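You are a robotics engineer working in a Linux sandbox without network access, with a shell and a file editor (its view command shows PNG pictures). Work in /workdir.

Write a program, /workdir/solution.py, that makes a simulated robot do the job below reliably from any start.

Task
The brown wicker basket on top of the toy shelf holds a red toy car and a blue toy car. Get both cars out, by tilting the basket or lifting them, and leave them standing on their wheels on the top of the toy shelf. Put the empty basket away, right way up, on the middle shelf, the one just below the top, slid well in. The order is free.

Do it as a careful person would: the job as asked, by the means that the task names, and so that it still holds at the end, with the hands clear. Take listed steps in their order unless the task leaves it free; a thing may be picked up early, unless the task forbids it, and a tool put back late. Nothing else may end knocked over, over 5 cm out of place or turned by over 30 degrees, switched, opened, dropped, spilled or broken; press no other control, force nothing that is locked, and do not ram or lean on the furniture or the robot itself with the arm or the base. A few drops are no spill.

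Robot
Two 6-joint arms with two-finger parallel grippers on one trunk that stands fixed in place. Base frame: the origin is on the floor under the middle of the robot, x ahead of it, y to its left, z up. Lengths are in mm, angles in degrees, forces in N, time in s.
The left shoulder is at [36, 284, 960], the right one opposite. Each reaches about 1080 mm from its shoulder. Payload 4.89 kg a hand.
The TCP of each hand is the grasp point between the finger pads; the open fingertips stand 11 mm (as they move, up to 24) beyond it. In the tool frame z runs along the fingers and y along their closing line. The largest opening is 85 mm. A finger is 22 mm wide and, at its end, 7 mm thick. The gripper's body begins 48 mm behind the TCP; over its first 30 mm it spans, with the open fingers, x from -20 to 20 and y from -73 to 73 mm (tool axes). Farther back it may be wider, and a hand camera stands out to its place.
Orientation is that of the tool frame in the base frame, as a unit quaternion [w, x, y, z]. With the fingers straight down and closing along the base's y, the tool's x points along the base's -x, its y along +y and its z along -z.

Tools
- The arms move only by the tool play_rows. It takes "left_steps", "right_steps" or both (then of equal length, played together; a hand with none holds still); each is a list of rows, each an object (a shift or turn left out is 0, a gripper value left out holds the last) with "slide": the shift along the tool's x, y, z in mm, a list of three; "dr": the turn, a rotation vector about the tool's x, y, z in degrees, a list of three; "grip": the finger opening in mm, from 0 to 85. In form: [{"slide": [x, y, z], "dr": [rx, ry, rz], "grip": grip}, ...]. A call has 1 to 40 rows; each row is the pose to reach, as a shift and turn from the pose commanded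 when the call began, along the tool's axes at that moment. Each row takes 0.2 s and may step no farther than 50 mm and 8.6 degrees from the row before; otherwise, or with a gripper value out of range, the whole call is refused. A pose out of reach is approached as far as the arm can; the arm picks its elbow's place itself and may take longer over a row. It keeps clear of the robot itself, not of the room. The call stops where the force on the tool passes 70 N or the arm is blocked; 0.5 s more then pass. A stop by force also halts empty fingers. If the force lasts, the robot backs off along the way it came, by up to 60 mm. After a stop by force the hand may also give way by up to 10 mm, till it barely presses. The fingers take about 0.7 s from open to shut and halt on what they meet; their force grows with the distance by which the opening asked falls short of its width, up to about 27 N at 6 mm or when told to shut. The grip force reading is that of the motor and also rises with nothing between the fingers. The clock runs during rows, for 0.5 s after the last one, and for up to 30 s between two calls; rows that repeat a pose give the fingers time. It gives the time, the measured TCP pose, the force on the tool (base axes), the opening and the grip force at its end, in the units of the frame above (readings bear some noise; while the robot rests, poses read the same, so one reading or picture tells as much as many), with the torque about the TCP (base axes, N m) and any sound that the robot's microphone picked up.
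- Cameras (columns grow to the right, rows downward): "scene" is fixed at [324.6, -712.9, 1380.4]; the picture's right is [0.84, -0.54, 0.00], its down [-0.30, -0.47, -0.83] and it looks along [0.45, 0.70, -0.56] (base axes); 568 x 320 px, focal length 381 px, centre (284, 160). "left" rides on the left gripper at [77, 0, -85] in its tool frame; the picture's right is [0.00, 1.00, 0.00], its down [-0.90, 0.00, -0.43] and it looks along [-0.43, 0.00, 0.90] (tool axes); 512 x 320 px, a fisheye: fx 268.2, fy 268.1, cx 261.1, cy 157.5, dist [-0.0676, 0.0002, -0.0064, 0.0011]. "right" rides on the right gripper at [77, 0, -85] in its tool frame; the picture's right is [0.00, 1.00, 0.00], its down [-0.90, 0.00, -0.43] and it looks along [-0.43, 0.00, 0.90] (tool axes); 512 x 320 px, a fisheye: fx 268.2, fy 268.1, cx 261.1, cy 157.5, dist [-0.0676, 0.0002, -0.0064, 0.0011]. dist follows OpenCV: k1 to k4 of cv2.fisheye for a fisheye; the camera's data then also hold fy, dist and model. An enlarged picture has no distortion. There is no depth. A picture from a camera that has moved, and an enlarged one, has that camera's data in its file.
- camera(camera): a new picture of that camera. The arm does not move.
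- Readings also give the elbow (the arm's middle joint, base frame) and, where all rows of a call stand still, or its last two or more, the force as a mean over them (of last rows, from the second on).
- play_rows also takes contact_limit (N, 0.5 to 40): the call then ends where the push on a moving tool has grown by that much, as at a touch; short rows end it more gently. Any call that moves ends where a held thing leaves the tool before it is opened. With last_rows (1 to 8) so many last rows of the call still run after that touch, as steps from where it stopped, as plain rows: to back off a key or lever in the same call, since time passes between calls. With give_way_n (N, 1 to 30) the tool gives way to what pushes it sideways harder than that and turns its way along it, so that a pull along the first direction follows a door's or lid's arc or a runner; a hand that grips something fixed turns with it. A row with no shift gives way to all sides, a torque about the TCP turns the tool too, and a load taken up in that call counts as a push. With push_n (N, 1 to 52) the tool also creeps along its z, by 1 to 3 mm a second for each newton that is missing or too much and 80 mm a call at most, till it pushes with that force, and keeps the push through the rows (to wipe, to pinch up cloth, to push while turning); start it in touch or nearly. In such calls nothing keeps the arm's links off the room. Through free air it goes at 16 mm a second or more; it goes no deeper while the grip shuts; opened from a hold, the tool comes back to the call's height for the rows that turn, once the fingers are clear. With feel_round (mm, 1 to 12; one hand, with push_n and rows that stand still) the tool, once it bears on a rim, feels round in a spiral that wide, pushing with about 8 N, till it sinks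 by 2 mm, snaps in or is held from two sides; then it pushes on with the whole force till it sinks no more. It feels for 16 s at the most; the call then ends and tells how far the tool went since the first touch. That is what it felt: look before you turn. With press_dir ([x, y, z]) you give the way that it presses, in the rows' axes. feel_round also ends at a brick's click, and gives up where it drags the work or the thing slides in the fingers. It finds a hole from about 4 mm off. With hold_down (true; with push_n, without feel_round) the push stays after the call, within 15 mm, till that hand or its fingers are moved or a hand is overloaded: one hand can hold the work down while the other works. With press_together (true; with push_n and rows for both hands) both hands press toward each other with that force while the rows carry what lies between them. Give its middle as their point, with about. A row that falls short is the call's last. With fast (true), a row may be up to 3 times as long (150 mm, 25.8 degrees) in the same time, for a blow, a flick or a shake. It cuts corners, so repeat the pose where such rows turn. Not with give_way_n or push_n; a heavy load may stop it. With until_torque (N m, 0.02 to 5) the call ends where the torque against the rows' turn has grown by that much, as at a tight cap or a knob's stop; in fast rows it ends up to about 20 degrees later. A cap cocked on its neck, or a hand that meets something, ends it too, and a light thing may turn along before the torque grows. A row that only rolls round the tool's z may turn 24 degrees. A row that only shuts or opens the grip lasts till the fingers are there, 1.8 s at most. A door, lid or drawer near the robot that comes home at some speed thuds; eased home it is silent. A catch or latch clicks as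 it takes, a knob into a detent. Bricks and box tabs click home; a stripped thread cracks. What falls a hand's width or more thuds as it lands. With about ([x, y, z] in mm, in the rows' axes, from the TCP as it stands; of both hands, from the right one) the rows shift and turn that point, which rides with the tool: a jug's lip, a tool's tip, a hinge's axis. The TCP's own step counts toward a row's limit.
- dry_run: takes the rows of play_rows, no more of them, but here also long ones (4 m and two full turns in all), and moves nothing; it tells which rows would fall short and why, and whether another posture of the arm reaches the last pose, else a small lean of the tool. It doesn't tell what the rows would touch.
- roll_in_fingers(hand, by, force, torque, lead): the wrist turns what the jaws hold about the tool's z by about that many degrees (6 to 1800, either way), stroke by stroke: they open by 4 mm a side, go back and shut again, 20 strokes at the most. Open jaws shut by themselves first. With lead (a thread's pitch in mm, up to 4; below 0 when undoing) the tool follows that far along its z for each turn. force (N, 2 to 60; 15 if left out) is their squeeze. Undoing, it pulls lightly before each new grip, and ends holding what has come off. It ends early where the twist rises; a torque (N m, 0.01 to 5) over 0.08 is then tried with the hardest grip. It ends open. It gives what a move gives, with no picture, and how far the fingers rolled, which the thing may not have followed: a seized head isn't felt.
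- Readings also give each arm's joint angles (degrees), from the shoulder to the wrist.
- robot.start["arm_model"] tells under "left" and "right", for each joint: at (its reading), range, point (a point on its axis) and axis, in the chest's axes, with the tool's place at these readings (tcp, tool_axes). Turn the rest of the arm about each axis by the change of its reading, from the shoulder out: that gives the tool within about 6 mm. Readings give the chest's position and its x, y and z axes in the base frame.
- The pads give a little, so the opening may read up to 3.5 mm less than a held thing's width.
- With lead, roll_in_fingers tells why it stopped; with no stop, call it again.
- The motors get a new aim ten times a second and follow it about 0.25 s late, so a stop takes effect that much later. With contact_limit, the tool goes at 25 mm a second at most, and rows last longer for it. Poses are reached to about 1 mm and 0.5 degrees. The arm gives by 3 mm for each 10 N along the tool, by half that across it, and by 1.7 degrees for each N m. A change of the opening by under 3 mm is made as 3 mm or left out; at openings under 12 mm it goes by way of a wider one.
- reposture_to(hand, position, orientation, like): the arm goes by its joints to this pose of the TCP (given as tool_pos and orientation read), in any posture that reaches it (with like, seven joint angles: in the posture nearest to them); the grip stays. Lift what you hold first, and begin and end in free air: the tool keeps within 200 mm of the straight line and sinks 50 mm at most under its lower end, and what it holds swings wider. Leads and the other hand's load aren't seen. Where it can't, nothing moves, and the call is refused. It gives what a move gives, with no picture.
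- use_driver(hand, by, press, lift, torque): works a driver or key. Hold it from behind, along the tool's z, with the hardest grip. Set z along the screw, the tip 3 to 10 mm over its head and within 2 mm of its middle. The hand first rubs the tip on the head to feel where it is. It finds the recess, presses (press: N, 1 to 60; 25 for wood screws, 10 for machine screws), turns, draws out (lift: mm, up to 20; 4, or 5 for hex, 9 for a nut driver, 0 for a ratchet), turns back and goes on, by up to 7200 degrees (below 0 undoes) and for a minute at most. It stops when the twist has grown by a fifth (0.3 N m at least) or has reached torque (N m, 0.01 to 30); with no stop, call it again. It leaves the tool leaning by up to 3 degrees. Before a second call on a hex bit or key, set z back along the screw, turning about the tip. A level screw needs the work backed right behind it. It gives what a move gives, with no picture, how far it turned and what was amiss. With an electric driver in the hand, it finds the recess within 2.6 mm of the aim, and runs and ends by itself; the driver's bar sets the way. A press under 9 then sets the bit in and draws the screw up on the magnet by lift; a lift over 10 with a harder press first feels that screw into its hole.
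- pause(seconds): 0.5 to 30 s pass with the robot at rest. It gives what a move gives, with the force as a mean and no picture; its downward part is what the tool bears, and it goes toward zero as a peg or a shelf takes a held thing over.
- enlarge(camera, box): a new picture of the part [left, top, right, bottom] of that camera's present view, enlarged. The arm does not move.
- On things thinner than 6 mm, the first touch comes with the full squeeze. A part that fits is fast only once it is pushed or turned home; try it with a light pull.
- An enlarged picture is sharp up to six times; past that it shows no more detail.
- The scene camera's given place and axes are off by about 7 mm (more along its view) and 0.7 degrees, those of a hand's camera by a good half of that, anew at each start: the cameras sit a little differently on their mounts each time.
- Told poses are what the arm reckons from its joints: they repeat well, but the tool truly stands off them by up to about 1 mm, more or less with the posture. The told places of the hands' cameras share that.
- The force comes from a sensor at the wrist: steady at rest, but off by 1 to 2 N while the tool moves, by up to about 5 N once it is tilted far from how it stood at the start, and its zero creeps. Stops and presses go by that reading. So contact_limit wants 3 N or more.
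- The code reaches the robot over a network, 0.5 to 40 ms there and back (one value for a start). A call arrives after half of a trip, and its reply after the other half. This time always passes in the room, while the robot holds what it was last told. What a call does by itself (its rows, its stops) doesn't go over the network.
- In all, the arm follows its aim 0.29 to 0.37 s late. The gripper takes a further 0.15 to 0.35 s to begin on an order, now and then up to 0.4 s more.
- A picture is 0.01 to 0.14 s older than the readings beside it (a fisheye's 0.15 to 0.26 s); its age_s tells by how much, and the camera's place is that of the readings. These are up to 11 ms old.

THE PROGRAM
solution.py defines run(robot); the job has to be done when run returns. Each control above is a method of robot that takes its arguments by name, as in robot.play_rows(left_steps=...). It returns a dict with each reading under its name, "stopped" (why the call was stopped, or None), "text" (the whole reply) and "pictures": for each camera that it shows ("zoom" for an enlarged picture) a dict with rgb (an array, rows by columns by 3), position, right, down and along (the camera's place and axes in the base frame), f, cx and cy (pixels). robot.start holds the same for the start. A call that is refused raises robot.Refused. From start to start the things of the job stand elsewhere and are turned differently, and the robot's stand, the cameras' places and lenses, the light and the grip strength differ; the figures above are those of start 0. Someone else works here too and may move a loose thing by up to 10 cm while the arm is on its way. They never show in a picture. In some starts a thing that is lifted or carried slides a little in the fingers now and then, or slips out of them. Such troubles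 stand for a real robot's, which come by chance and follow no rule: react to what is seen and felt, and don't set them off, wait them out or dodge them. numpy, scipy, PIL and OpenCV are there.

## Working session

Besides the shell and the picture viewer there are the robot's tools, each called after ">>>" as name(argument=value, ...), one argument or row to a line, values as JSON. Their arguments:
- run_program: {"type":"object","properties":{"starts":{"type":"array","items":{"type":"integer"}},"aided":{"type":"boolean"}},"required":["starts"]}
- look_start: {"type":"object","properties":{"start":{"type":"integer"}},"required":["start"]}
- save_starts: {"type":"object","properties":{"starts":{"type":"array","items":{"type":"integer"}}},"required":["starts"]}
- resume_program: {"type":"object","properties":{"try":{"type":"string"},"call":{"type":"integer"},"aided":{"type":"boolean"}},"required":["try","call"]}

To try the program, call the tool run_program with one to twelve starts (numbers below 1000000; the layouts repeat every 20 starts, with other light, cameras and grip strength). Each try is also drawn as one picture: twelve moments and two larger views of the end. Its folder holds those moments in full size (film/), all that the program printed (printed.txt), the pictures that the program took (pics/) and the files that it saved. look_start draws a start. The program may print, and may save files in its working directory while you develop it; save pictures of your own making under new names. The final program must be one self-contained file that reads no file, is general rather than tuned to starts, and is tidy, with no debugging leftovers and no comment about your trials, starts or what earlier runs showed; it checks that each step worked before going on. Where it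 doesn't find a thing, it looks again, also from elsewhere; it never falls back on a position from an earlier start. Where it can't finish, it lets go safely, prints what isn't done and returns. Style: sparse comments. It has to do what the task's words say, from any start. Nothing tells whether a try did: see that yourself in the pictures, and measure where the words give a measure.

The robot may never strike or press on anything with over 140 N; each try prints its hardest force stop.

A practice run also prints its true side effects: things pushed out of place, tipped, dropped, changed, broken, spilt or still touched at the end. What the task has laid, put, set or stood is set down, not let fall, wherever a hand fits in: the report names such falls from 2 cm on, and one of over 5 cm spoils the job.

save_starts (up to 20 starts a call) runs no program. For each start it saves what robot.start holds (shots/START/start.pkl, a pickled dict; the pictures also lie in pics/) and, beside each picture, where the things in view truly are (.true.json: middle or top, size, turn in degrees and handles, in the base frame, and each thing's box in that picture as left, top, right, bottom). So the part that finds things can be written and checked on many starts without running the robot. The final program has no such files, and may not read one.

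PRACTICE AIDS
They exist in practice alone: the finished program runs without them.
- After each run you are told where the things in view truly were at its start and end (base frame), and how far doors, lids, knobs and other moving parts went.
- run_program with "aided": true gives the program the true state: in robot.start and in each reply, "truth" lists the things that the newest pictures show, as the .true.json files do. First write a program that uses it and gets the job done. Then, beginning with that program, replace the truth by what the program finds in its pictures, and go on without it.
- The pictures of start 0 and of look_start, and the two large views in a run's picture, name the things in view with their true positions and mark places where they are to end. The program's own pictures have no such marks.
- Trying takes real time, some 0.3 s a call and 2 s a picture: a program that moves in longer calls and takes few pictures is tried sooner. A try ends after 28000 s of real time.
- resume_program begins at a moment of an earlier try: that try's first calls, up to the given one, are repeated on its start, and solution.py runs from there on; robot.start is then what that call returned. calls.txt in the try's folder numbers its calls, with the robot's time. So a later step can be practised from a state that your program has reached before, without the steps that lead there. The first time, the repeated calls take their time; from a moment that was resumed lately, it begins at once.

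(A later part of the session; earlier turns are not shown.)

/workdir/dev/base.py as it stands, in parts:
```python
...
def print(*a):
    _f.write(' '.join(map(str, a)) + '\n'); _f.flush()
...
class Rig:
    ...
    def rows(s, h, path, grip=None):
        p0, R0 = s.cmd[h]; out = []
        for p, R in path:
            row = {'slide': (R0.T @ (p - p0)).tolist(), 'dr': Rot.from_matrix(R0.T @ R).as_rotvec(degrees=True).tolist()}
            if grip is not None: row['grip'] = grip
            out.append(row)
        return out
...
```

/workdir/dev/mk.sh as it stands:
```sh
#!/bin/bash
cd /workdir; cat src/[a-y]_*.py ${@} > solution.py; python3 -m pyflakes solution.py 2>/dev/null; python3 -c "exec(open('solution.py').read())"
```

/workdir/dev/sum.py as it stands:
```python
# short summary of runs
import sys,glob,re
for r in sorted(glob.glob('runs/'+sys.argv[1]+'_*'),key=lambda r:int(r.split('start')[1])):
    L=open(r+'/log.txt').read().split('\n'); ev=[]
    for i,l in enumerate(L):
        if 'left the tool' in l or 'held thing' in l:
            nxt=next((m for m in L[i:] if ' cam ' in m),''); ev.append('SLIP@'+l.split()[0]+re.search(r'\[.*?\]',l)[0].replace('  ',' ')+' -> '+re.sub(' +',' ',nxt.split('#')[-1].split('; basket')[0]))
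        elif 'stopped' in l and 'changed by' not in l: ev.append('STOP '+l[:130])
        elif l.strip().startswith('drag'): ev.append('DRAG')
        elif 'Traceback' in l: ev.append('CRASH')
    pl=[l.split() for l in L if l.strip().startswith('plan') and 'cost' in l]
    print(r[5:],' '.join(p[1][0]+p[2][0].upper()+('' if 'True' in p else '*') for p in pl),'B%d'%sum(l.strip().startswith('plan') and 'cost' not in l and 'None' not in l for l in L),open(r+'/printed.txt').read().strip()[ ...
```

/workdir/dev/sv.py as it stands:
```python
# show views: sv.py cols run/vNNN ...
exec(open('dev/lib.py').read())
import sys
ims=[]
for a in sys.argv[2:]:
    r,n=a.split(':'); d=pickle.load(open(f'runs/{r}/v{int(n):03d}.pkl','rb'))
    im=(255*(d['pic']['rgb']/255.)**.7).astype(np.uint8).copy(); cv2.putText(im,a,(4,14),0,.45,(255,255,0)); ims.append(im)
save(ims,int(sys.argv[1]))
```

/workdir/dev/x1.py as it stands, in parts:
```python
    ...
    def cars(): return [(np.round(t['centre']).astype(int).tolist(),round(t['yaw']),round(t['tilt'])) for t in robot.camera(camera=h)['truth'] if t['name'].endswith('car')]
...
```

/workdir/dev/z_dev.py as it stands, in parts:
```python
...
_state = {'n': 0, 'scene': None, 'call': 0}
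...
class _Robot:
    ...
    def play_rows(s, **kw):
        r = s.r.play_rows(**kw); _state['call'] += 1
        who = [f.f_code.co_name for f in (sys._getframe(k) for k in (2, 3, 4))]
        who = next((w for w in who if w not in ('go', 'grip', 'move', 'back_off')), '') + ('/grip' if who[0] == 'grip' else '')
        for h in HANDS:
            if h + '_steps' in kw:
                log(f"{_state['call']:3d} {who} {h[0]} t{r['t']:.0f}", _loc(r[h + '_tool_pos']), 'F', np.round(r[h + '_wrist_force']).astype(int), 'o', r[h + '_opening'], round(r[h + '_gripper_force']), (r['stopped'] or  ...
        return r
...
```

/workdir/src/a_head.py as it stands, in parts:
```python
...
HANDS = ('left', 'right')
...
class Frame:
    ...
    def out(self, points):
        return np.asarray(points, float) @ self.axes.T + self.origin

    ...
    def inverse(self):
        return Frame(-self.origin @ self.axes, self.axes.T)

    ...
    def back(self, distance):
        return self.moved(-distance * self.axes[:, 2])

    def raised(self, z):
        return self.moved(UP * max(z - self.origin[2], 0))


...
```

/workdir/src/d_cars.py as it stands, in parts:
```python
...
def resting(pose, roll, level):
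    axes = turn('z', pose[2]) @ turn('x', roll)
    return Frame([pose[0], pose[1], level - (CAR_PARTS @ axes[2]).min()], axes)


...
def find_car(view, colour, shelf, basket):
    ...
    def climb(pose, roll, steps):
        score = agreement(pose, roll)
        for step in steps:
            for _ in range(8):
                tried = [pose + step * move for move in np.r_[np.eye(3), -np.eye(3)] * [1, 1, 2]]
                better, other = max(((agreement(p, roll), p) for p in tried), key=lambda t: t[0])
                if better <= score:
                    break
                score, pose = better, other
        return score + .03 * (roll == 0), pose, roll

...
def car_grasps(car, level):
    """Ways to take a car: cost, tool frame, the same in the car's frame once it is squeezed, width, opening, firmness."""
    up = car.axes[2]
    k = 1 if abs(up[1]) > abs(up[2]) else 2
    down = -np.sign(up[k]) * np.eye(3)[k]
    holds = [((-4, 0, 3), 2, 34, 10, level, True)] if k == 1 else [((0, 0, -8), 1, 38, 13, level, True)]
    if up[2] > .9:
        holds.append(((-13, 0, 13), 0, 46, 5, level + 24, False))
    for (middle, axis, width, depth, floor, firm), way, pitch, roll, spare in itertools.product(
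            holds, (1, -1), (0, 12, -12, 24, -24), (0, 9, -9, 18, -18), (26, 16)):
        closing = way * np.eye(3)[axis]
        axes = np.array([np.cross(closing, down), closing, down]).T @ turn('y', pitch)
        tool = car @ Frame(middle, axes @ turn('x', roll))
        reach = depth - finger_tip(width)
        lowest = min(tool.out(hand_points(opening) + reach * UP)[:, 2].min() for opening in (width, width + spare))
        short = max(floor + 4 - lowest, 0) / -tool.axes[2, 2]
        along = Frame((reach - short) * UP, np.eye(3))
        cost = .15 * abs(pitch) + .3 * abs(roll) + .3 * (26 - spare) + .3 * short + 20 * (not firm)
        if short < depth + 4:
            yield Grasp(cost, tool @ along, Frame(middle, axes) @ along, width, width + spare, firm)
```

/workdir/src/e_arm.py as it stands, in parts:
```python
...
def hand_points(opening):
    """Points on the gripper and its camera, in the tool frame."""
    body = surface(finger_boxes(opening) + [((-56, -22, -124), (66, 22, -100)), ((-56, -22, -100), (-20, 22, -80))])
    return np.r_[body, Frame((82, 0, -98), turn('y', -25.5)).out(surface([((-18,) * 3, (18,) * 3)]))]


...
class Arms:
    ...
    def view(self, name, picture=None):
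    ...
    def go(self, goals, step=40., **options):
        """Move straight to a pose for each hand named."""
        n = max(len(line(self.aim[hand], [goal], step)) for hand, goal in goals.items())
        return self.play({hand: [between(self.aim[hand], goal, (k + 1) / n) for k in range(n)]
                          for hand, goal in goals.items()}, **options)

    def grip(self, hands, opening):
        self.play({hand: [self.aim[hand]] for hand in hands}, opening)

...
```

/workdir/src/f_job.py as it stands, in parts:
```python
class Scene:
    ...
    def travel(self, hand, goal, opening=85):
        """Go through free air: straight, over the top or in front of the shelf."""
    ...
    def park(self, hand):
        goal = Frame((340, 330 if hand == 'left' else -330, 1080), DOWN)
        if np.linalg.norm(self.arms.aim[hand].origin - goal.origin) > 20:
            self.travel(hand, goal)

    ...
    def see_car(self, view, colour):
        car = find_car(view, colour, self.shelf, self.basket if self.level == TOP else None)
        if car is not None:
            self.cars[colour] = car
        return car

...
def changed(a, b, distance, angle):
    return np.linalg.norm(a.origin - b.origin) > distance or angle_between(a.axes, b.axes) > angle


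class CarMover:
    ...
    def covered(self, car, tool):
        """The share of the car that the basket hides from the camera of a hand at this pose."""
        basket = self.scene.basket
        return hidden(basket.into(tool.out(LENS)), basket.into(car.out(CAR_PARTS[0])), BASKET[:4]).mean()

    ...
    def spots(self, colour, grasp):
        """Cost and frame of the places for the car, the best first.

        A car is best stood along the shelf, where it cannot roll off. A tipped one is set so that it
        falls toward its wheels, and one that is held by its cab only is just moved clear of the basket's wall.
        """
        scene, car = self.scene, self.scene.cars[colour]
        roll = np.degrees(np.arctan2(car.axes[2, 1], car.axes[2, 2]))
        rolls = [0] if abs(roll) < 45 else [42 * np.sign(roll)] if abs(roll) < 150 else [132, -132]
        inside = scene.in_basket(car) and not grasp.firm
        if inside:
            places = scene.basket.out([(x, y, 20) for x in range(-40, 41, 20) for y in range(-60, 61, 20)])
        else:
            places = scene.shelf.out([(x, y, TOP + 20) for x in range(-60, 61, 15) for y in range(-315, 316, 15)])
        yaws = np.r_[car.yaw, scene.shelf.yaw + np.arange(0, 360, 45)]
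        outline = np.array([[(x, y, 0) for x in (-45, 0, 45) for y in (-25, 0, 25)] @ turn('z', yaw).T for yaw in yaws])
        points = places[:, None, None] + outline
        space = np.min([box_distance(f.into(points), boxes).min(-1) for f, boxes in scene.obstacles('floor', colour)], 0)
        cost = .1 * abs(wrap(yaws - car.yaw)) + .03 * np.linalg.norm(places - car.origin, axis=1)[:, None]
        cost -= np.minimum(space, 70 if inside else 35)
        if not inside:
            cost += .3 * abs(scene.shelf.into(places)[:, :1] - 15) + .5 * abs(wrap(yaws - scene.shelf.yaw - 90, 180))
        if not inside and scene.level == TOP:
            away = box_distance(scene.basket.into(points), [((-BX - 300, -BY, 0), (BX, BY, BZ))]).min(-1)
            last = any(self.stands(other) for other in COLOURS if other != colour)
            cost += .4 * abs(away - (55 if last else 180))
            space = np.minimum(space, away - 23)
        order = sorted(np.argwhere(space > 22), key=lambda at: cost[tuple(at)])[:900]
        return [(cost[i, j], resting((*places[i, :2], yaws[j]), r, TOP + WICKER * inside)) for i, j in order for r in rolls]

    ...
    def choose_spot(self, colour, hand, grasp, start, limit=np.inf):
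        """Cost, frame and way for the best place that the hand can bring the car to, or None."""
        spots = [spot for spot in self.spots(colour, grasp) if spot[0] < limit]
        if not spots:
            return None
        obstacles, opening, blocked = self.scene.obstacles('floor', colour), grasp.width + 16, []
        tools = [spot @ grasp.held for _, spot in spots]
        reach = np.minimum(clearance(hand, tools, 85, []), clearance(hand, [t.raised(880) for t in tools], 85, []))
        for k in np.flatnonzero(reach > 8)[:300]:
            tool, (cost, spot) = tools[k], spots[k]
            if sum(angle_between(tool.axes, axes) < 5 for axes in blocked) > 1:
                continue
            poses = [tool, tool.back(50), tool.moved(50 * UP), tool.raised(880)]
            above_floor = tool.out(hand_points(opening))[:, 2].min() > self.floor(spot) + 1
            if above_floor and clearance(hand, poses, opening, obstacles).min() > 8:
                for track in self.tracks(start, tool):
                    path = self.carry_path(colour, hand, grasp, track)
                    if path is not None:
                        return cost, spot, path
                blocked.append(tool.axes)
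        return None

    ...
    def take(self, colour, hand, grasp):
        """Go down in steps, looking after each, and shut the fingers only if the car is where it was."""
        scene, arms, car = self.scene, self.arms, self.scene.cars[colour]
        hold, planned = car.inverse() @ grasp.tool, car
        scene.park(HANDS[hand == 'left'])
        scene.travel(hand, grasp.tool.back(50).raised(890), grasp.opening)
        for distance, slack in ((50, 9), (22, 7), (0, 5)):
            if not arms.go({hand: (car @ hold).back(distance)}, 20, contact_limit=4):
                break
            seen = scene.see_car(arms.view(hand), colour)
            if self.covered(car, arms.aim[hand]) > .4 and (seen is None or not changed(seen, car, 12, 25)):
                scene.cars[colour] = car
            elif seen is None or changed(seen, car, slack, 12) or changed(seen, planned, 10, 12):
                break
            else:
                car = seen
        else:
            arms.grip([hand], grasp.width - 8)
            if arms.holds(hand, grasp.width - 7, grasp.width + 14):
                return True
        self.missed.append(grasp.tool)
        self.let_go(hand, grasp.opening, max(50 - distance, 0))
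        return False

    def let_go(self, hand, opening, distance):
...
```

```bash
cd /workdir && sed 's/; basket.*//' runs/017_start1/log.txt | cut -c1-140 | head -90
```

```text
  1 play r t65 [ -55  -92 1024] F [0 0 1] o 85.0 0 
  2 cam right # car [-119  -23  766] 105 t180; car [ 15 224 760] 90 t0
      best_fit basket [-37 -90   0] 0 roll 0 0.73 (0.2s)
      find_car red [-118  -23  766] 106 roll 180 (0.1s)
      find_car blue [ 31 220 760] -124 roll 0 (0.1s)
  3 play r t68 [  10  221 1024] F [0 0 0] o 85.0 0 
  4 cam right # car [-119  -23  766] 105 t180; car [ 15 224 760] 90 t0
      find_car blue [ 17 230 760] 93 roll 0 (0.1s)
      plan blue right cost 1.5 o 64 firm True [ 17 230 766] [-87.   0.   0.] (0.7s)
  5 play r t72 [ 16 231 890] F [0 0 0] o 64.4 0 
  6 play r t76 [ 17 231 816] F [0 0 0] o 64.4 0 
  7 cam right # car [-119  -23  766] 105 t180; car [-80 233 760] 90 t0
      find_car blue [-82 234 760] 90 roll 0 (0.2s)
  8 play r t77 [ 17 231 816] F [0 0 1] o 64.4 0 
  9 play r t78 [ 16 231 890] F [0 0 0] o 64.4 0 
 10 play r t81 [ -57  -90 1023] F [1 0 1] o 85.0 0 
 11 cam right # car [-119  -23  766] 105 t180; car [-80 233 760] 90 t0
      best_fit basket [-37 -91   0] 1 roll 0 0.66 (0.2s)
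      find_car red [-119  -24  766] 105 roll 180 (0.1s)
      find_car blue None (0.1s)
 12 play r t85 [-102  234 1024] F [0 0 0] o 85.0 0 
 13 cam right # car [-119  -23  766] 105 t180; car [-80 233 760] 90 t0
      find_car blue [-79 239 760] 92 roll 0 (0.1s)
      plan blue right cost 1.5 o 64 firm True [-79 239 766] [-88.   0.   0.] (0.6s)
 14 play r t89 [-79 239 890] F [0 0 0] o 64.4 0 
 15 play r t92 [-79 240 816] F [-1  0  0] o 64.4 0 
 16 cam right # car [-119  -23  766] 105 t180; car [-80 233 760] 90 t0
      find_car blue [-82 235 760] 92 roll 0 (0.2s)
 17 play r t94 [-82 235 788] F [1 0 0] o 64.4 0 
 18 cam right # car [-119  -23  766] 105 t180; car [-80 233 760] 90 t0
      find_car blue [-82 235 760] 92 roll 0 (0.2s)
 19 play r t96 [-82 235 766] F [ 0 -1  0] o 64.4 0 
 20 cam right # car [-119  -23  766] 105 t180; car [-80 233 760] 90 t0
      find_car blue [-82 234 760] 92 roll 0 (0.3s)
 21 play r t98 [-83 235 766] F [ 0 -1  0] o 38.1 20 
 22 play r t100 [-83 235 798] F [ 0  0 -1] o 38.1 20 
 23 play r t102 [-46 285 798] F [ 0 -1  3] o 31.8 18 
 24 play r t103 [-46 285 798] F [0 0 1] o 31.8 18 stopped in row 2 (right hand): the force on the tool changed by as much as 
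      put True [-45 285 760] 90 roll 0 (10.3s)
 25 play r t104 [-46 285 798] F [0 0 0] o 54.2 0 
 26 play r t106 [-46 285 891] F [0 0 0] o 54.2 0 
 27 cam right # car [-119  -23  766] 105 t180; car [-45 278 760] 91 t0
      find_car blue [-47 279 760] 92 roll 0 (0.1s)
 28 play r t109 [ -55  -90 1025] F [0 1 0] o 85.0 0 
 29 cam right # car [-119  -23  766] 105 t180; car [-45 278 760] 91 t0
      best_fit basket [-38 -91   0] 0 roll 0 0.72 (0.2s)
      find_car red [-119  -24  766] 106 roll 180 (0.1s)
      find_car blue None (0.1s)
      plan None (0.2s)
 30 play r t112 [-114  -33  918] F [0 0 0] o 0.0 19 
 31 play r t114 [-114  -33  848] F [0 0 1] o 0.0 19 
 32 play r t116 [-114  -33  803] F [0 0 0] o 0.0 13 stopped in row 6 (right hand): the force on the tool changed by as much as 
 33 play r t118 [-65 -57 804] F [-1 -2  5] o 0.0 19 
 34 play r t120 [-65 -57 898] F [0 0 0] o 0.0 19 
      drag red (21.1s)
 35 play r t121 [ -59  -91 1022] F [0 1 0] o 85.0 0 
 36 cam right # car [-76 -43 766] 106 t180; car [-45 278 760] 91 t0
      best_fit basket [-38 -90   0] 0 roll 0 0.69 (0.2s)
      find_car red [-77 -41 766] 107 roll 180 (0.1s)
      find_car blue None (0.1s)
      plan None (0.8s)
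 37 play r t124 [-75 -50 915] F [0 0 1] o 0.0 17 
 38 play r t126 [-75 -50 845] F [0 0 1] o 0.0 17 
 39 play r t128 [-75 -51 804] F [0 0 1] o 0.0 17 stopped in row 6 (right hand): the force on the tool changed by as much as 
 40 play r t130 [-36 -90 804] F [-1  0  5] o 0.0 13 
 41 play r t132 [-37 -90 898] F [0 0 0] o 0.0 18 
      drag red (20.0s)
 42 play r t133 [ -58  -90 1022] F [1 0 0] o 85.0 0 
 43 cam right # car [-38 -82 766] 106 t180; car [-45 278 760] 91 t0
      best_fit basket [-38 -90   0] 0 roll 0 0.69 (0.2s)
      find_car red [-38 -80 766] 106 roll 180 (0.1s)
      find_car blue None (0.1s)
      plan None (0.8s)
 44 play r t137 [-35 -90 914] F [0 0 0] o 0.0 18 
 45 play r t139 [-35 -91 844] F [0 0 1] o 0.0 18 
 46 play r t141 [-35 -90 803] F [ 0 -1  2] o 0.0 12 stopped in row 6 (right hand): the force on the tool changed by as much as 
 47 play r t143 [-64 -98 803] F [1 1 4] o 0.0 13 
 48 play r t144 [-65 -98 898] F [1 0 0] o 0.0 18 
      drag red (19.0s)
 49 play r t146 [ -58  -89 1022] F [1 0 1] o 85.0 0 
 50 cam right # car [-67 -89 766] 106 t180; car [-45 278 760] 91 t0
      best_fit basket [-38 -90   0] -0 roll 0 0.70 (0.2s)
      find_car red [-67 -88 766] 105 roll 180 (0.1s)
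      find_car blue None (0.1s)
      plan None (0.6s)
 51 play r t149 [-65 -97 914] F [0 0 0] o 0.0 18 
 52 play r t150 [-65 -97 844] F [0 0 1] o 0.0 18 
 53 play r t153 [-65 -97 803] F [1 0 1] o 0.0 18 stopped in row 6 (right hand): the force on the tool changed by as much as 
 54 play r t154 [-35 -91 804] F [-1 -2  5] o 0.0 13 
 55 play r t156 [-36 -90 898] F [ 0  0 -1] o 0.0 18 
```

```bash
cd /workdir && cat > dev/t23.py <<'E'
exec(open('dev/t19.py').read().split("if __name__")[0])
for r0,rolls in ((180,(132,136,140,144)),(115,(42,46,50,55)),(90,(42,46))):
    car=resting((0,0,0),r0,740)
    for g in sorted(car_grasps(car,740),key=lambda g:g.cost)[:1]:
        for r in rolls:
            t=resting((0,0,0),r,740)@g.held
            print(r0,r,round(g.cost,1),g.held.origin,'tilt',round(np.degrees(np.arccos(-t.axes[2,2]))),[round(t.out(hand_points(o))[:,2].min()-740,1) for o in (g.width,g.width+8,g.width+16)])
E
python3 dev/t23.py; grep -A16 'SLIP\|^ 16 ' runs/016_start5/log.txt | sed 's/; basket.*//' | cut -c1-130 | tail -3;  sed -n '/^ 30 /,/^ 38 /p' runs/016_start5/log.txt | sed 's/; basket.*//' | cut -c1-130
```

```text
180 132 0.0 [  0.    0.  -17.2] tilt 48 [np.float64(-1.5), np.float64(-3.7), np.float64(-5.7)]
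180 136 0.0 [  0.    0.  -17.2] tilt 44 [np.float64(0.2), np.float64(-1.7), np.float64(-3.5)]
180 140 0.0 [  0.    0.  -17.2] tilt 40 [np.float64(1.5), np.float64(-0.2), np.float64(-1.7)]
180 144 0.0 [  0.    0.  -17.2] tilt 36 [np.float64(2.7), np.float64(1.4), np.float64(0.2)]
115 42 0.8 [-4.  15.2  3. ] tilt 48 [np.float64(9.8), np.float64(7.5), np.float64(5.5)]
115 46 0.8 [-4.  15.2  3. ] tilt 44 [np.float64(11.2), np.float64(9.2), np.float64(7.4)]
115 50 0.8 [-4.  15.2  3. ] tilt 40 [np.float64(12.2), np.float64(10.3), np.float64(8.8)]
115 55 0.8 [-4.  15.2  3. ] tilt 35 [np.float64(13.2), np.float64(11.7), np.float64(10.6)]
90 42 0.0 [-4.  12.6  3. ] tilt 48 [np.float64(8.1), np.float64(5.8), np.float64(3.7)]
90 46 0.0 [-4.  12.6  3. ] tilt 44 [np.float64(9.4), np.float64(7.3), np.float64(5.5)]
 22 play r t41 [  27 -144  890] F [0 0 0] o 60.0 0 
 23 play r t44 [  27 -144  829] F [0 0 0] o 60.0 0 
 24 cam right # car [  18 -125  769] -151 t115; car [  -5 -226  766] 180 t0
 30 play r t58 [-22 190 814] F [ 0  0 -1] o 34.0 21 
 31 play r t60 [-22 191 786] F [-2 -1  0] o 34.0 22 stopped in row 5 (right hand): the force on the tool changed by as much as 
      put False [-15 195 772] 90 roll 42 (18.9s)
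 32 play r t61 [-22 190 786] F [-1 -1  0] o 50.0 0 
 33 play r t63 [-59 191 890] F [-1  0  0] o 50.0 0 
 34 cam right # car [-28 190 760] 92 t0; car [  -5 -226  766] 180 t0
      find_car red [-28 199 760] 93 roll 0 (0.2s)
 35 play r t67 [ -23 -165 1025] F [0 0 0] o 85.2 0 
 36 cam right # car [-28 190 760] 92 t0; car [  -5 -226  766] 180 t0
      best_fit basket [  -3 -167    0] -0 roll 0 0.73 (0.2s)
      find_car red [-26 175 760] -92 roll 0 (0.1s)
      find_car red [-26 175 760] -92 roll 0 (0.1s)
 37 play r t70 [ -74  177 1019] F [0 0 0] o 85.2 0 
 38 cam right # car [-28 190 760] 92 t0; car [  -5 -226  766] 180 t0
```

```bash
cd /workdir && sed -i "s/else \[((0, 0, -8), 1, 38, 13, level, True)\]/else [((0, 0, -8), 1, 38, 13 if up[2] > 0 else 7, level, True)]/" src/d_cars.py && sed -i 's/\[132, -132\]/[137, -137]/; s/> self.floor(spot) + 1$/> self.floor(spot)/' src/f_job.py && python3 dev/t23.py | head -4; echo 016_start1/v036.pkl > dev/resume.txt; dev/mk.sh dev/z_dev.py
```

```text
180 132 0.0 [  0.    0.  -23.2] tilt 48 [np.float64(2.5), np.float64(0.3), np.float64(-1.7)]
180 136 0.0 [  0.    0.  -23.2] tilt 44 [np.float64(4.5), np.float64(2.6), np.float64(0.8)]
180 140 0.0 [  0.    0.  -23.2] tilt 40 [np.float64(6.1), np.float64(4.4), np.float64(2.9)]
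180 144 0.0 [  0.    0.  -23.2] tilt 36 [np.float64(7.6), np.float64(6.3), np.float64(5.0)]
```

>>> resume_program(
  try="016_start1",
  call=35,
  aided=true,
)

```text
start 1: the program ran to its end; ended at 391 s after 203 calls; force stops 0; side effects: toy car tipped; picture: runs/018_start1/film.png
truly, at the start (base frame, mm): toy car middle [752.0, -68.0, 766.0], turned -45.0 degrees; toy shelf top shelf top [760.0, -18.0, 740.0], turned -45.0 degrees; toy car middle [837.0, -153.0, 766.0], turned -45.0 degrees; apple basket middle [795.0, -110.0, 785.0], turned 45.0 degrees; toy shelf second shelf top [760.0, -18.0, 420.0], turned -45.0 degrees; letter block middle [559.0, 245.0, 760.0], turned -22.0 degrees
truly, at the end (base frame, mm): toy car middle [654.0, 90.0, 763.0], turned -134.0 degrees; toy shelf top shelf top [760.0, -18.0, 740.0], turned -45.0 degrees; toy car middle [536.0, 138.0, 760.0], turned -135.0 degrees; apple basket middle [794.0, -111.0, 785.0], turned 45.0 degrees; toy shelf second shelf top [760.0, -18.0, 420.0], turned -45.0 degrees; letter block middle [559.0, 245.0, 760.0], turned -22.0 degrees
Not done: the cars could not be taken and set down.
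```

```bash
cd /workdir && sed 's/; basket.*//' runs/018_start1/log.txt | cut -c1-130 | sed -n '/^ 28 /,$p' | grep -v 'best_fit\|o 85\|o 64' | head -70
```

```text
 28 play r t110 [ -58  -92 1022] F [0 1 0] o 84.7 0 
 29 cam right # car [-119  -23  766] 105 t180; car [-46 268 760] 90 t0
      find_car red [-120  -24  766] 106 roll 180 (0.1s)
      find_car blue None (0.1s)
      plan None (0.2s)
 30 play r t113 [-117  -34  916] F [1 0 0] o 0.0 15 
 31 play r t114 [-117  -34  846] F [0 0 0] o 0.0 15 
 32 play r t117 [-117  -34  804] F [-1 -1  2] o 0.0 15 stopped in row 6 (right hand): the force on the tool changed by as much as 
 33 play r t119 [-67 -57 804] F [ 0 -1  4] o 0.0 13 
 34 play r t121 [-67 -57 897] F [1 0 0] o 0.0 15 
      drag red (21.6s)
 36 cam right # car [-69 -47 766] 105 t180; car [-46 268 760] 90 t0
      find_car red [-68 -46 766] 105 roll 180 (0.1s)
      find_car blue None (0.1s)
 39 cam right # car [-69 -47 766] 105 t180; car [-46 268 760] 90 t0
      find_car red [-70 -48 766] 106 roll 180 (0.2s)
 41 cam right # car [-69 -47 766] 105 t180; car [-46 268 760] 90 t0
      find_car red [-71 -48 766] 106 roll 180 (0.2s)
 43 cam right # car [-69 -47 766] 105 t180; car [-46 268 760] 90 t0
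      find_car red [-70 -49 766] 106 roll 180 (0.2s)
 44 play r t135 [-70 -47 787] F [1 0 0] o 38.1 18 
 45 play r t138 [-57 -27 896] F [ 0 -1  0] o 38.1 18 
 46 play r t141 [  0 150 808] F [ 0 -2 -1] o 38.1 18 
 47 play r t143 [  1 150 781] F [ 0 -1  0] o 38.1 18 stopped in row 5 (right hand): the force on the tool changed by as much as 
      put False [ 15 150 763] 90 roll 137 (20.2s)
 48 play r t144 [  1 149 781] F [ 0 -2  0] o 54.2 0 
 49 play r t146 [-34 150 890] F [-1 -1  0] o 53.9 0 
 50 cam right # car [  3 151 763] 91 t115; car [-46 268 760] 90 t0
      find_car red [  1 147 764] 92 roll 115 (0.2s)
 52 cam right # car [  3 151 763] 91 t115; car [-46 268 760] 90 t0
      find_car red [  1 153 764] 90 roll 115 (0.1s)
 54 cam right # car [  3 151 763] 91 t115; car [-46 268 760] 90 t0
      find_car red [  5 153 764] 91 roll 115 (0.1s)
      find_car blue None (0.1s)
      plan red right cost 5.4 o 60 firm True [  9 149 776] [-89.  -7.  -0.] (0.4s)
 55 play r t156 [ 15 150 890] F [0 0 1] o 59.8 0 
 56 play r t160 [ 14 150 825] F [0 0 1] o 59.8 0 
 57 cam right # car [  3 151 763] 91 t115; car [-46 268 760] 90 t0
      find_car red [  2 147 764] 93 roll 115 (0.2s)
 58 play r t162 [  8 144 798] F [1 0 1] o 59.8 0 
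 59 cam right # car [  3 151 763] 91 t115; car [-46 268 760] 90 t0
      find_car red [  9 149 765] 95 roll 90 (0.2s)
 60 play r t163 [  8 144 797] F [1 0 1] o 59.8 0 
 61 play r t164 [ 11 145 889] F [0 0 0] o 59.8 0 
 63 cam right # car [  3 151 763] 91 t115; car [-46 268 760] 90 t0
      find_car red [  3 154 764] 89 roll 115 (0.1s)
 65 cam right # car [  3 151 763] 91 t115; car [-46 268 760] 90 t0
      find_car red [  5 153 764] 90 roll 115 (0.1s)
      find_car blue None (0.1s)
      plan red right cost 7.2 o 60 firm True [ 10 152 775] [93.  7. 11.] (0.4s)
 66 play r t174 [ 15 162 890] F [0 0 0] o 59.8 0 
 67 play r t178 [ 15 163 824] F [0 1 0] o 59.8 0 
 68 cam right # car [  3 151 763] 91 t115; car [-46 268 760] 90 t0
      find_car red [  3 155 764] 91 roll 115 (0.2s)
 69 play r t180 [  8 158 797] F [0 0 0] o 59.8 0 
 70 cam right # car [  3 151 763] 91 t115; car [-46 268 760] 90 t0
      find_car red [  2 154 764] 92 roll 115 (0.2s)
 71 play r t181 [  6 153 775] F [0 0 0] o 59.8 0 
 72 cam right # car [  3 151 763] 91 t115; car [-46 268 760] 90 t0
      find_car red [  9 152 765] 95 roll 90 (0.2s)
 73 play r t182 [  6 153 775] F [0 0 0] o 59.8 0 
 74 play r t184 [ 11 164 889] F [1 0 0] o 60.5 0 
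 76 cam right # car [  3 151 763] 91 t115; car [-46 268 760] 90 t0
      find_car red [  4 153 764] 90 roll 115 (0.1s)
 78 cam right # car [  3 151 763] 91 t115; car [-46 268 760] 90 t0
      find_car red [  6 154 764] 92 roll 115 (0.1s)
      find_car blue None (0.1s)
      plan red right cost 9.0 o 60 firm True [ 10 155 775] [-81.  -8. -22.] (0.4s)
 79 play r t194 [ 13 176 889] F [0 1 0] o 59.8 0 
 80 play r t197 [ 13 175 820] F [ 0  1 -1] o 59.8 0 
```

```bash
cd /workdir && rm dev/resume.txt && python3 - <<'E'
s=open('src/f_job.py').read()
a=s.index("        hold, planned = car.inverse() @ grasp.tool, car"); b=s.index("        else:\n            arms.grip([hand], grasp.width - 8)")
s=s[:a]+'''        hold, planned = car.inverse() @ grasp.tool, car
        doubts = sum(not changed(grasp.tool, old, 25, 180) for old in self.missed)
        scene.park(HANDS[hand == 'left'])
        scene.travel(hand, grasp.tool.back(50).raised(890), grasp.opening)
        for distance, slack in ((50, 9), (22, 7), (0, 5)):
            if not arms.go({hand: (car @ hold).back(distance)}, 20, contact_limit=4):
                break
            seen = scene.see_car(arms.view(hand), colour)
            poor_view = doubts > 1 or self.covered(car, arms.aim[hand]) > .4
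            if seen is None:
                if not poor_view:
                    break
            elif poor_view or seen.axes[2] @ car.axes[2] < .99:
                if changed(seen, car, 12 + 3 * doubts, 30):
                    break
            elif changed(seen, car, slack, 12) or changed(seen, planned, 10, 12):
                break
            else:
                car = seen
            scene.cars[colour] = car
'''+s[b:]
open('src/f_job.py','w').write(s)
s=open('src/d_cars.py').read()
s=s.replace("return score + .03 * (roll == 0), pose, roll","return score + .03 * (roll == 0) - .03 * (abs(roll) == 90), pose, roll")
open('src/d_cars.py','w').write(s)
s=open('dev/z_dev.py').read()
s=s.replace('''        r = s.r.play_rows(**kw); _state['call'] += 1
''','''        inject = False
        if os.path.exists('/workdir/dev/drop.txt') and any(sys._getframe(k).f_code.co_name == 'put' for k in range(2, 5)) and 'contact_limit' not in kw:
            rng = _state.setdefault('rng', np.random.default_rng(int(s.start['pictures']['left']['rgb'].sum())))
            key = next(k for k in kw if k.endswith('_steps')); rows = kw[key]; z0 = _state['scene'].arms.aim[key[:-6]].origin[2]
            if z0 > 860 and _state['n'] < 2 and rng.random() < .8:
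                k = int(rng.integers(0, min(7, len(rows)))); _state['n'] += 1; inject = True
                kw[key] = [dict(r_, grip=50) if i >= k else r_ for i, r_ in enumerate(rows[:k + 4])]
        r = s.r.play_rows(**kw); _state['call'] += 1
        if inject: r = dict(r, stopped='held thing injected')
''')
open('dev/z_dev.py','w').write(s)
E
touch dev/drop.txt; dev/mk.sh dev/z_dev.py
```

```text
(no output)
```

>>> run_program(
  starts=[0,1,2,3,9,10,11,12,13,14,15,16],
  aided=true,
)

```text
start 0: the program ran to its end; ended at 104 s after 65 calls; force stops 0; side effects: toy car tipped; toy car was dropped, not set down; toy car was let fall 11 cm into its place; picture: runs/019_start0/film.png
truly, at the start (base frame, mm): toy car middle [812.0, -8.0, 766.0], turned -45.0 degrees; toy shelf top shelf top [831.0, 53.0, 740.0], turned -45.0 degrees; toy car middle [897.0, -93.0, 766.0], turned -45.0 degrees; apple basket middle [854.0, -51.0, 785.0], turned 45.0 degrees; toy shelf second shelf top [831.0, 53.0, 420.0], turned -45.0 degrees; letter block middle [619.0, 305.0, 760.0], turned -22.0 degrees
truly, at the end (base frame, mm): toy car middle [673.0, 211.0, 760.0], turned -135.0 degrees; toy shelf top shelf top [831.0, 53.0, 740.0], turned -45.0 degrees; toy car middle [749.0, -58.0, 769.0], turned 56.0 degrees; apple basket middle [853.0, -50.0, 785.0], turned 45.0 degrees; toy shelf second shelf top [831.0, 53.0, 420.0], turned -45.0 degrees; letter block middle [619.0, 305.0, 760.0], turned -22.0 degrees
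Not done: the blue car was not found.

start 1: the program ran to its end; ended at 391 s after 238 calls; force stops 0; side effects: none; picture: runs/019_start1/film.png
truly, at the start (base frame, mm): toy car middle [752.0, -68.0, 766.0], turned -45.0 degrees; toy shelf top shelf top [760.0, -18.0, 740.0], turned -45.0 degrees; toy car middle [837.0, -153.0, 766.0], turned -45.0 degrees; apple basket middle [795.0, -110.0, 785.0], turned 45.0 degrees; toy shelf second shelf top [760.0, -18.0, 420.0], turned -45.0 degrees; letter block middle [559.0, 245.0, 760.0], turned -22.0 degrees
truly, at the end (base frame, mm): toy car middle [608.0, 151.0, 760.0], turned 45.0 degrees; toy shelf top shelf top [760.0, -18.0, 740.0], turned -45.0 degrees; toy car middle [611.0, 43.0, 760.0], turned -135.0 degrees; apple basket middle [796.0, -26.0, 465.0], turned 46.0 degrees; toy shelf second shelf top [760.0, -18.0, 420.0], turned -45.0 degrees; letter block middle [559.0, 245.0, 760.0], turned -22.0 degrees
Done: both cars stand on the top, the basket is on the middle shelf.

start 2: the program ran to its end; ended at 193 s after 111 calls; force stops 0; side effects: toy car was dropped, not set down; picture: runs/019_start2/film.png
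truly, at the start (base frame, mm): toy car middle [691.0, -30.0, 766.0], turned -90.0 degrees; toy shelf top shelf top [725.0, 0.0, 740.0], turned -90.0 degrees; toy car middle [691.0, -150.0, 766.0], turned -90.0 degrees; apple basket middle [691.0, -90.0, 785.0], turned 0.0 degrees; family room light switch middle [867.0, 330.0, 1173.0], turned to 25.0 degrees (shut -25.0, open 25.0)
truly, at the end (base frame, mm): toy car middle [743.0, 221.0, 760.0], turned -180.0 degrees; toy shelf top shelf top [725.0, 0.0, 740.0], turned -90.0 degrees; toy car middle [743.0, -316.0, 760.0], turned -91.0 degrees; apple basket middle [746.0, -111.0, 465.0], turned 0.0 degrees
truly, parts that move: family room light switch turns from -25 (shut) to 25 (open) degrees: 25 at the start, 25 to 25 on the way, 25 at the end
Done: both cars stand on the top, the basket is on the middle shelf.

start 3: the program ran to its end; ended at 47 s after 31 calls; force stops 0; side effects: toy car tipped; toy car was dropped, not set down; toy car was let fall 7 cm into its place; picture: runs/019_start3/film.png
truly, at the start (base frame, mm): toy car middle [720.0, -166.0, 766.0], turned -90.0 degrees; toy shelf top shelf top [725.0, -100.0, 740.0], turned -90.0 degrees; toy car middle [720.0, -286.0, 766.0], turned -90.0 degrees; apple basket middle [720.0, -226.0, 785.0], turned 0.0 degrees; letter block middle [806.0, 192.0, 760.0], turned -67.0 degrees; family room light switch middle [867.0, 230.0, 1173.0], turned to 25.0 degrees (shut -25.0, open 25.0)
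truly, at the end (base frame, mm): toy car middle [714.0, -175.0, 766.0], turned -104.0 degrees; toy shelf top shelf top [725.0, -100.0, 740.0], turned -90.0 degrees; toy car middle [788.0, -148.0, 769.0], turned 13.0 degrees; apple basket middle [720.0, -226.0, 785.0], turned 0.0 degrees; toy shelf second shelf top [725.0, -100.0, 420.0], turned -90.0 degrees; family room light switch middle [867.0, 230.0, 1173.0], turned to 25.0 degrees (shut -25.0, open 25.0); letter block middle [806.0, 192.0, 760.0], turned -67.0 degrees
truly, parts that move: family room light switch turns from -25 (shut) to 25 (open) degrees: 25 at the start, 25 to 25 on the way, 25 at the end
Not done: the blue car was not found.

start 9: the program ran to its end; ended at 409 s after 239 calls; force stops 0; side effects: none; picture: runs/019_start9/film.png
truly, at the start (base frame, mm): toy car middle [720.0, -145.0, 766.0], turned -90.0 degrees; toy shelf top shelf top [725.0, -50.0, 740.0], turned -90.0 degrees; toy car middle [720.0, -265.0, 766.0], turned -90.0 degrees; apple basket middle [720.0, -205.0, 785.0], turned 0.0 degrees; letter block middle [806.0, 213.0, 760.0], turned -67.0 degrees
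truly, at the end (base frame, mm): toy car middle [711.0, 162.0, 760.0], turned 0.0 degrees; toy shelf top shelf top [725.0, -50.0, 740.0], turned -90.0 degrees; toy car middle [744.0, 41.0, 760.0], turned -1.0 degrees; apple basket middle [745.0, -160.0, 465.0], turned 0.0 degrees; letter block middle [802.0, 221.0, 760.0], turned -54.0 degrees
Done: both cars stand on the top, the basket is on the middle shelf.

start 10: the program ran to its end; ended at 230 s after 132 calls; force stops 0; side effects: toy car was dropped, not set down; toy car was let fall 8 cm into its place; picture: runs/019_start10/film.png
truly, at the start (base frame, mm): toy car middle [720.0, -198.0, 766.0], turned -90.0 degrees; toy shelf top shelf top [725.0, -50.0, 740.0], turned -90.0 degrees; toy car middle [720.0, -318.0, 766.0], turned -90.0 degrees; apple basket middle [720.0, -258.0, 785.0], turned 0.0 degrees; toy shelf second shelf top [725.0, -50.0, 420.0], turned -90.0 degrees; letter block middle [806.0, 160.0, 760.0], turned -67.0 degrees
truly, at the end (base frame, mm): toy car middle [709.0, 110.0, 760.0], turned -180.0 degrees; toy shelf top shelf top [725.0, -50.0, 740.0], turned -90.0 degrees; toy car middle [740.0, -23.0, 760.0], turned 180.0 degrees; apple basket middle [746.0, -80.0, 465.0], turned 0.0 degrees; toy shelf second shelf top [725.0, -50.0, 420.0], turned -90.0 degrees; letter block middle [806.0, 160.0, 760.0], turned -67.0 degrees
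Done: both cars stand on the top, the basket is on the middle shelf.

start 11: the program ran to its end; ended at 484 s after 297 calls; force stops 0; side effects: toy car was dropped, not set down; toy car was let fall 8 cm into its place; picture: runs/019_start11/film.png
truly, at the start (base frame, mm): toy car middle [820.0, 0.0, 766.0], turned -45.0 degrees; toy shelf top shelf top [831.0, 53.0, 740.0], turned -45.0 degrees; toy car middle [905.0, -85.0, 766.0], turned -45.0 degrees; apple basket middle [863.0, -42.0, 785.0], turned 45.0 degrees; toy shelf second shelf top [831.0, 53.0, 420.0], turned -45.0 degrees; letter block middle [628.0, 314.0, 760.0], turned -22.0 degrees
truly, at the end (base frame, mm): toy car middle [681.0, 223.0, 760.0], turned 47.0 degrees; toy shelf top shelf top [831.0, 53.0, 740.0], turned -45.0 degrees; toy car middle [683.0, 115.0, 760.0], turned -133.0 degrees; apple basket middle [924.0, -11.0, 465.0], turned 45.0 degrees; toy shelf second shelf top [831.0, 53.0, 420.0], turned -45.0 degrees; letter block middle [628.0, 314.0, 760.0], turned -22.0 degrees
Done: both cars stand on the top, the basket is on the middle shelf.

start 12: the program ran to its end; ended at 194 s after 118 calls; force stops 0; side effects: toy car was dropped, not set down; toy car was dropped, not set down; picture: runs/019_start12/film.png
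truly, at the start (base frame, mm): toy car middle [720.0, -106.0, 766.0], turned -90.0 degrees; toy shelf top shelf top [725.0, 0.0, 740.0], turned -90.0 degrees; toy car middle [720.0, -226.0, 766.0], turned -90.0 degrees; apple basket middle [720.0, -166.0, 785.0], turned 0.0 degrees; toy shelf second shelf top [725.0, 0.0, 420.0], turned -90.0 degrees; letter block middle [806.0, 252.0, 760.0], turned -67.0 degrees
truly, at the end (base frame, mm): toy car middle [741.0, 73.0, 760.0], turned 180.0 degrees; toy shelf top shelf top [725.0, 0.0, 740.0], turned -90.0 degrees; toy car middle [696.0, 193.0, 760.0], turned 180.0 degrees; apple basket middle [746.0, -30.0, 465.0], turned 0.0 degrees; toy shelf second shelf top [725.0, 0.0, 420.0], turned -90.0 degrees; letter block middle [806.0, 252.0, 760.0], turned -67.0 degrees
Done: both cars stand on the top, the basket is on the middle shelf.

start 13: the program ran to its end; ended at 241 s after 146 calls; force stops 0; side effects: none; picture: runs/019_start13/film.png
truly, at the start (base frame, mm): toy car middle [720.0, -199.0, 766.0], turned -90.0 degrees; toy shelf top shelf top [725.0, -50.0, 740.0], turned -90.0 degrees; toy car middle [720.0, -319.0, 766.0], turned -90.0 degrees; apple basket middle [720.0, -259.0, 785.0], turned 0.0 degrees; family room light switch middle [867.0, 280.0, 1173.0], turned to 25.0 degrees (shut -25.0, open 25.0); letter block middle [806.0, 158.0, 760.0], turned -67.0 degrees
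truly, at the end (base frame, mm): toy car middle [742.0, -23.0, 760.0], turned 180.0 degrees; toy shelf top shelf top [725.0, -50.0, 740.0], turned -90.0 degrees; toy car middle [710.0, 114.0, 760.0], turned 0.0 degrees; apple basket middle [746.0, -161.0, 465.0], turned 0.0 degrees; letter block middle [806.0, 158.0, 760.0], turned -67.0 degrees; family room light switch middle [867.0, 280.0, 1173.0], turned to 25.0 degrees (shut -25.0, open 25.0)
truly, parts that move: family room light switch turns from -25 (shut) to 25 (open) degrees: 25 at the start, 25 to 25 on the way, 25 at the end
Done: both cars stand on the top, the basket is on the middle shelf.

start 14: the program ran to its end; ended at 181 s after 114 calls; force stops 0; side effects: toy car tipped; picture: runs/019_start14/film.png
truly, at the start (base frame, mm): toy car middle [720.0, -178.0, 766.0], turned -90.0 degrees; toy shelf top shelf top [725.0, -100.0, 740.0], turned -90.0 degrees; toy car middle [720.0, -298.0, 766.0], turned -90.0 degrees; apple basket middle [720.0, -238.0, 785.0], turned 0.0 degrees; family room light switch middle [867.0, 230.0, 1173.0], turned to 25.0 degrees (shut -25.0, open 25.0); letter block middle [806.0, 180.0, 760.0], turned -67.0 degrees
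truly, at the end (base frame, mm): toy car middle [709.0, 119.0, 760.0], turned -180.0 degrees; toy shelf top shelf top [725.0, -100.0, 740.0], turned -90.0 degrees; toy car middle [751.0, -235.0, 771.0], turned -7.0 degrees; apple basket middle [720.0, -238.0, 785.0], turned 0.0 degrees; toy shelf second shelf top [725.0, -100.0, 420.0], turned -90.0 degrees; letter block middle [806.0, 180.0, 760.0], turned -67.0 degrees; family room light switch middle [867.0, 230.0, 1173.0], turned to 25.0 degrees (shut -25.0, open 25.0)
truly, parts that move: family room light switch turns from -25 (shut) to 25 (open) degrees: 25 at the start, 25 to 25 on the way, 25 at the end
Not done: the blue car was not found.

start 15: the program ran to its end; ended at 216 s after 124 calls; force stops 1, the hardest at 70 N; side effects: toy car was dropped, not set down; toy car was let fall 10 cm into its place; picture: runs/019_start15/film.png
truly, at the start (base frame, mm): toy car middle [720.0, -201.0, 766.0], turned -90.0 degrees; toy shelf top shelf top [725.0, -50.0, 740.0], turned -90.0 degrees; toy car middle [720.0, -321.0, 766.0], turned -90.0 degrees; apple basket middle [720.0, -261.0, 785.0], turned 0.0 degrees; family room light switch middle [867.0, 280.0, 1173.0], turned to 25.0 degrees (shut -25.0, open 25.0); letter block middle [806.0, 157.0, 760.0], turned -67.0 degrees
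truly, at the end (base frame, mm): toy car middle [710.0, 103.0, 760.0], turned 0.0 degrees; toy shelf top shelf top [725.0, -50.0, 740.0], turned -90.0 degrees; toy car middle [740.0, -40.0, 760.0], turned -1.0 degrees; apple basket middle [746.0, -96.0, 465.0], turned 0.0 degrees; toy shelf second shelf top [725.0, -50.0, 420.0], turned -90.0 degrees; letter block middle [806.0, 157.0, 760.0], turned -67.0 degrees; family room light switch middle [867.0, 280.0, 1173.0], turned to 25.0 degrees (shut -25.0, open 25.0)
truly, parts that move: family room light switch turns from -25 (shut) to 25 (open) degrees: 25 at the start, 25 to 25 on the way, 25 at the end
Done: both cars stand on the top, the basket is on the middle shelf.

start 16: the program ran to its end; ended at 187 s after 112 calls; force stops 0; side effects: toy car was dropped, not set down; toy car was let fall 12 cm into its place; picture: runs/019_start16/film.png
truly, at the start (base frame, mm): toy car middle [814.0, -6.0, 766.0], turned -45.0 degrees; toy car middle [899.0, -91.0, 766.0], turned -45.0 degrees; apple basket middle [856.0, -49.0, 785.0], turned 45.0 degrees; toy shelf second shelf top [831.0, 53.0, 420.0], turned -45.0 degrees; letter block middle [622.0, 308.0, 760.0], turned -22.0 degrees
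truly, at the end (base frame, mm): toy car middle [681.0, 221.0, 760.0], turned 44.0 degrees; toy shelf top shelf top [831.0, 53.0, 740.0], turned -45.0 degrees; toy car middle [681.0, 113.0, 760.0], turned -136.0 degrees; apple basket middle [921.0, -17.0, 465.0], turned 44.0 degrees; letter block middle [622.0, 308.0, 760.0], turned -22.0 degrees
Done: both cars stand on the top, the basket is on the middle shelf.
```

```bash
cd /workdir && python3 dev/sum.py 019
```

```text
019_start0 | rR bL* bR | B0 | Not done: the blue car was not found. | SLIP@51[ 49 109 889] ->  car [ -1 223 760] 90 t0; car [-138 -20 769] -79 t115
019_start1 | bR rR rR rR bR bR bR bR | B1 | Done | SLIP@17[ 15 145 857] ->  car [-40 -30 766] 180 t0; car [107 108 762] 15 t174 | SLIP@34[ 15 123 798] ->  car [ 10 110 760] -100 t0; car [107 108 762] 15 t174 | DRAG | DRAG | DRAG | DRAG | DRAG | DRAG | DRAG
019_start2 | rR rR rL bR | B1 | Done | SLIP@17[ -2 70 888] ->  car [-22 -13 766] 93 t0; car [ -37 -149 766] -180 t0 | SLIP@32[ 16 128 803] ->  car [-38 131 760] 150 t0; car [ -37 -149 766] -180 t0
019_start3 | bR | B0 | Not done: the blue car was not found. | SLIP@17[ 4 107 886] ->  car [-11 -74 766] 166 t0; car [ 63 -47 769] -77 t115
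019_start9 | bR rR rR rR rR rR rR bR bL bR bL bL | B1 | Done | SLIP@17[ 3 78 886] ->  car [ -5 -94 766] -180 t0; car [100 210 760] -104 t0 | SLIP@36[ 15 58 828] ->  car [-20 63 760] -15 t0; car [100 210 760] -104 t0 | SLIP@77[-12 196 804] ->  car [ 16 164 760] -103 t0; car [100 210 760] -104 t0 | DRAG | SLIP@147[ 75 162 803] ->  car [-14 213 760] -90 t0; car [ 80 163 760] -104 t0 | SLIP@176[ 75 167 812] ->  car [-14 213 760] -90 t0; car [ 83 162 760] -106 t0
019_start10 | bR rR rR rR bR bL | B1 | Done | SLIP@17[ 8  4 828] ->  car [ -5 -147 766] 180 t0; car [ 22 -5 760] 21 t0 | SLIP@43[ -53 -224 887] ->  car [ -56 -217 766] 128 t0; car [ 22 -5 760] 21 t0
019_start11 | rR rR rL rL rR rR bR bR bR bR bR bR bR bR bR | B1 | Done | SLIP@17[ 3 123 858] ->  car [-10 148 760] 78 t180; car [ -45 -150 766] 180 t0 | SLIP@67[ 9 230 814] ->  car [ 0 222 765] 90 t90; car [ -45 -150 766] 180 t0 | SLIP@119[-54 125 832] ->  car [ 16 226 760] -89 t0; car [-38 181 760] -97 t180 | DRAG | SLIP@200[-94 187 814] ->  car [ 16 226 760] -88 t0; car [-86 184 760] -94 t180
019_start12 | bR bR rR rR rR | B1 | Done | SLIP@17[ -3 64 856] ->  car [ -4 -107 766] -180 t0; car [ -4 177 760] 124 t0 | SLIP@59[ -60 -149 887] ->  car [ -39 -137 766] 168 t0; car [-28 193 760] 90 t0
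019_start13 | rR bR bR rR rR rR | B1 | Done | SLIP@17[ 11 -24 886] ->  car [ -67 -239 766] -132 t180; car [ -3 -271 766] -178 t0 | SLIP@59[ 1 25 811] ->  car [ 70 -6 763] 118 t115; car [-16 164 760] -90 t0 | SLIP@76[ 61 -8 911] ->  car [ 90 -34 760] 178 t0; car [-16 164 760] -90 t0 | DRAG
019_start14 | bR bR* rR* rR* bR* rR | B0 | Not done: the blue car was not found. | SLIP@17[ 15 22 886] ->  car [ -6 -76 766] -179 t0; car [ 7 -79 800] 90 t0 | SLIP@60[  8 -169 842] ->  car [ 1 -102 766] 179 t0; car [ 25 -105 800] 88 t0 | DRAG | DRAG
019_start15 | rR rR rR bR bR | B1 | Done | SLIP@17[ 10 24 798] ->  car [ 17 12 760] -83 t0; car [ -5 -270 766] -180 t0 | SLIP@59[ 15 12 801] ->  car [-16 154 760] -90 t0; car [ 7 4 760] -76 t0
019_start16 | rR bR bR bR bR | B1 | Done | SLIP@40[-60 153 843] ->  car [ 16 225 760] -90 t0; car [-59 127 760] 75 t0
```

```bash
cd /workdir && for s in 0 3 14; do tail -14 runs/019_start$s/log.txt | sed 's/; basket.*//' | cut -c1-110 | grep -v play; done; grep -B12 -A6 'passed\|70 N\|blocked' runs/019_start15/log.txt | sed 's/; basket.*//' | cut -c1-150 | head -40
```

```text
      find_car blue None (0.0s)
 56 cam right # car [ -1 223 760] 90 t0; car [-138  -20  769] -79 t115
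      find_car blue None (0.1s)
 58 cam right # car [ -1 223 760] 90 t0; car [-138  -20  769] -79 t115
      find_car blue None (0.1s)
 60 cam right # car [ -1 223 760] 90 t0; car [-138  -20  769] -79 t115
      find_car blue None (0.1s)
 62 cam right # car [ -1 223 760] 90 t0; car [-138  -20  769] -79 t115
      find_car blue None (0.1s)
END car [ -1 223 760] 90 t0; car [-138  -20  769] -79 t115
      find_car blue None (0.0s)
 22 cam right # car [-11 -74 766] 166 t0; car [ 63 -47 769] -77 t115
      find_car blue None (0.0s)
 24 cam right # car [-11 -74 766] 166 t0; car [ 63 -47 769] -77 t115
      find_car blue None (0.1s)
 26 cam right # car [-11 -74 766] 166 t0; car [ 63 -47 769] -77 t115
      find_car blue None (0.0s)
 28 cam right # car [-11 -74 766] 166 t0; car [ 63 -47 769] -77 t115
      find_car blue None (0.1s)
END car [-11 -74 766] 166 t0; car [ 63 -47 769] -77 t115
      find_car blue None (0.1s)
105 cam right # car [-17 221 760] 90 t0; car [  25 -133  771] -97 t90
      find_car blue None (0.1s)
107 cam right # car [-17 221 760] 90 t0; car [  25 -133  771] -97 t90
      find_car blue None (0.1s)
109 cam right # car [-17 221 760] 90 t0; car [  25 -133  771] -97 t90
      find_car blue None (0.0s)
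111 cam right # car [-17 221 760] 90 t0; car [  25 -133  771] -97 t90
      find_car blue None (0.3s)
END car [-17 221 760] 90 t0; car [  25 -133  771] -97 t90
```

```bash
cd /workdir && python3 dev/sv.py 2 019_start0:56 019_start3:22 019_start14:105 019_start1:20; grep -n 'stopped' runs/019_start15/log.txt | grep -v 'changed by' | cut -c1-200; grep -n 'F \[.*[0-9][0-9]' runs/019_start15/log.txt | grep -E 'F \[[^]]*[0-9]{2}[^]]*\]' | cut -c1-150
```

```text
(no output)
```

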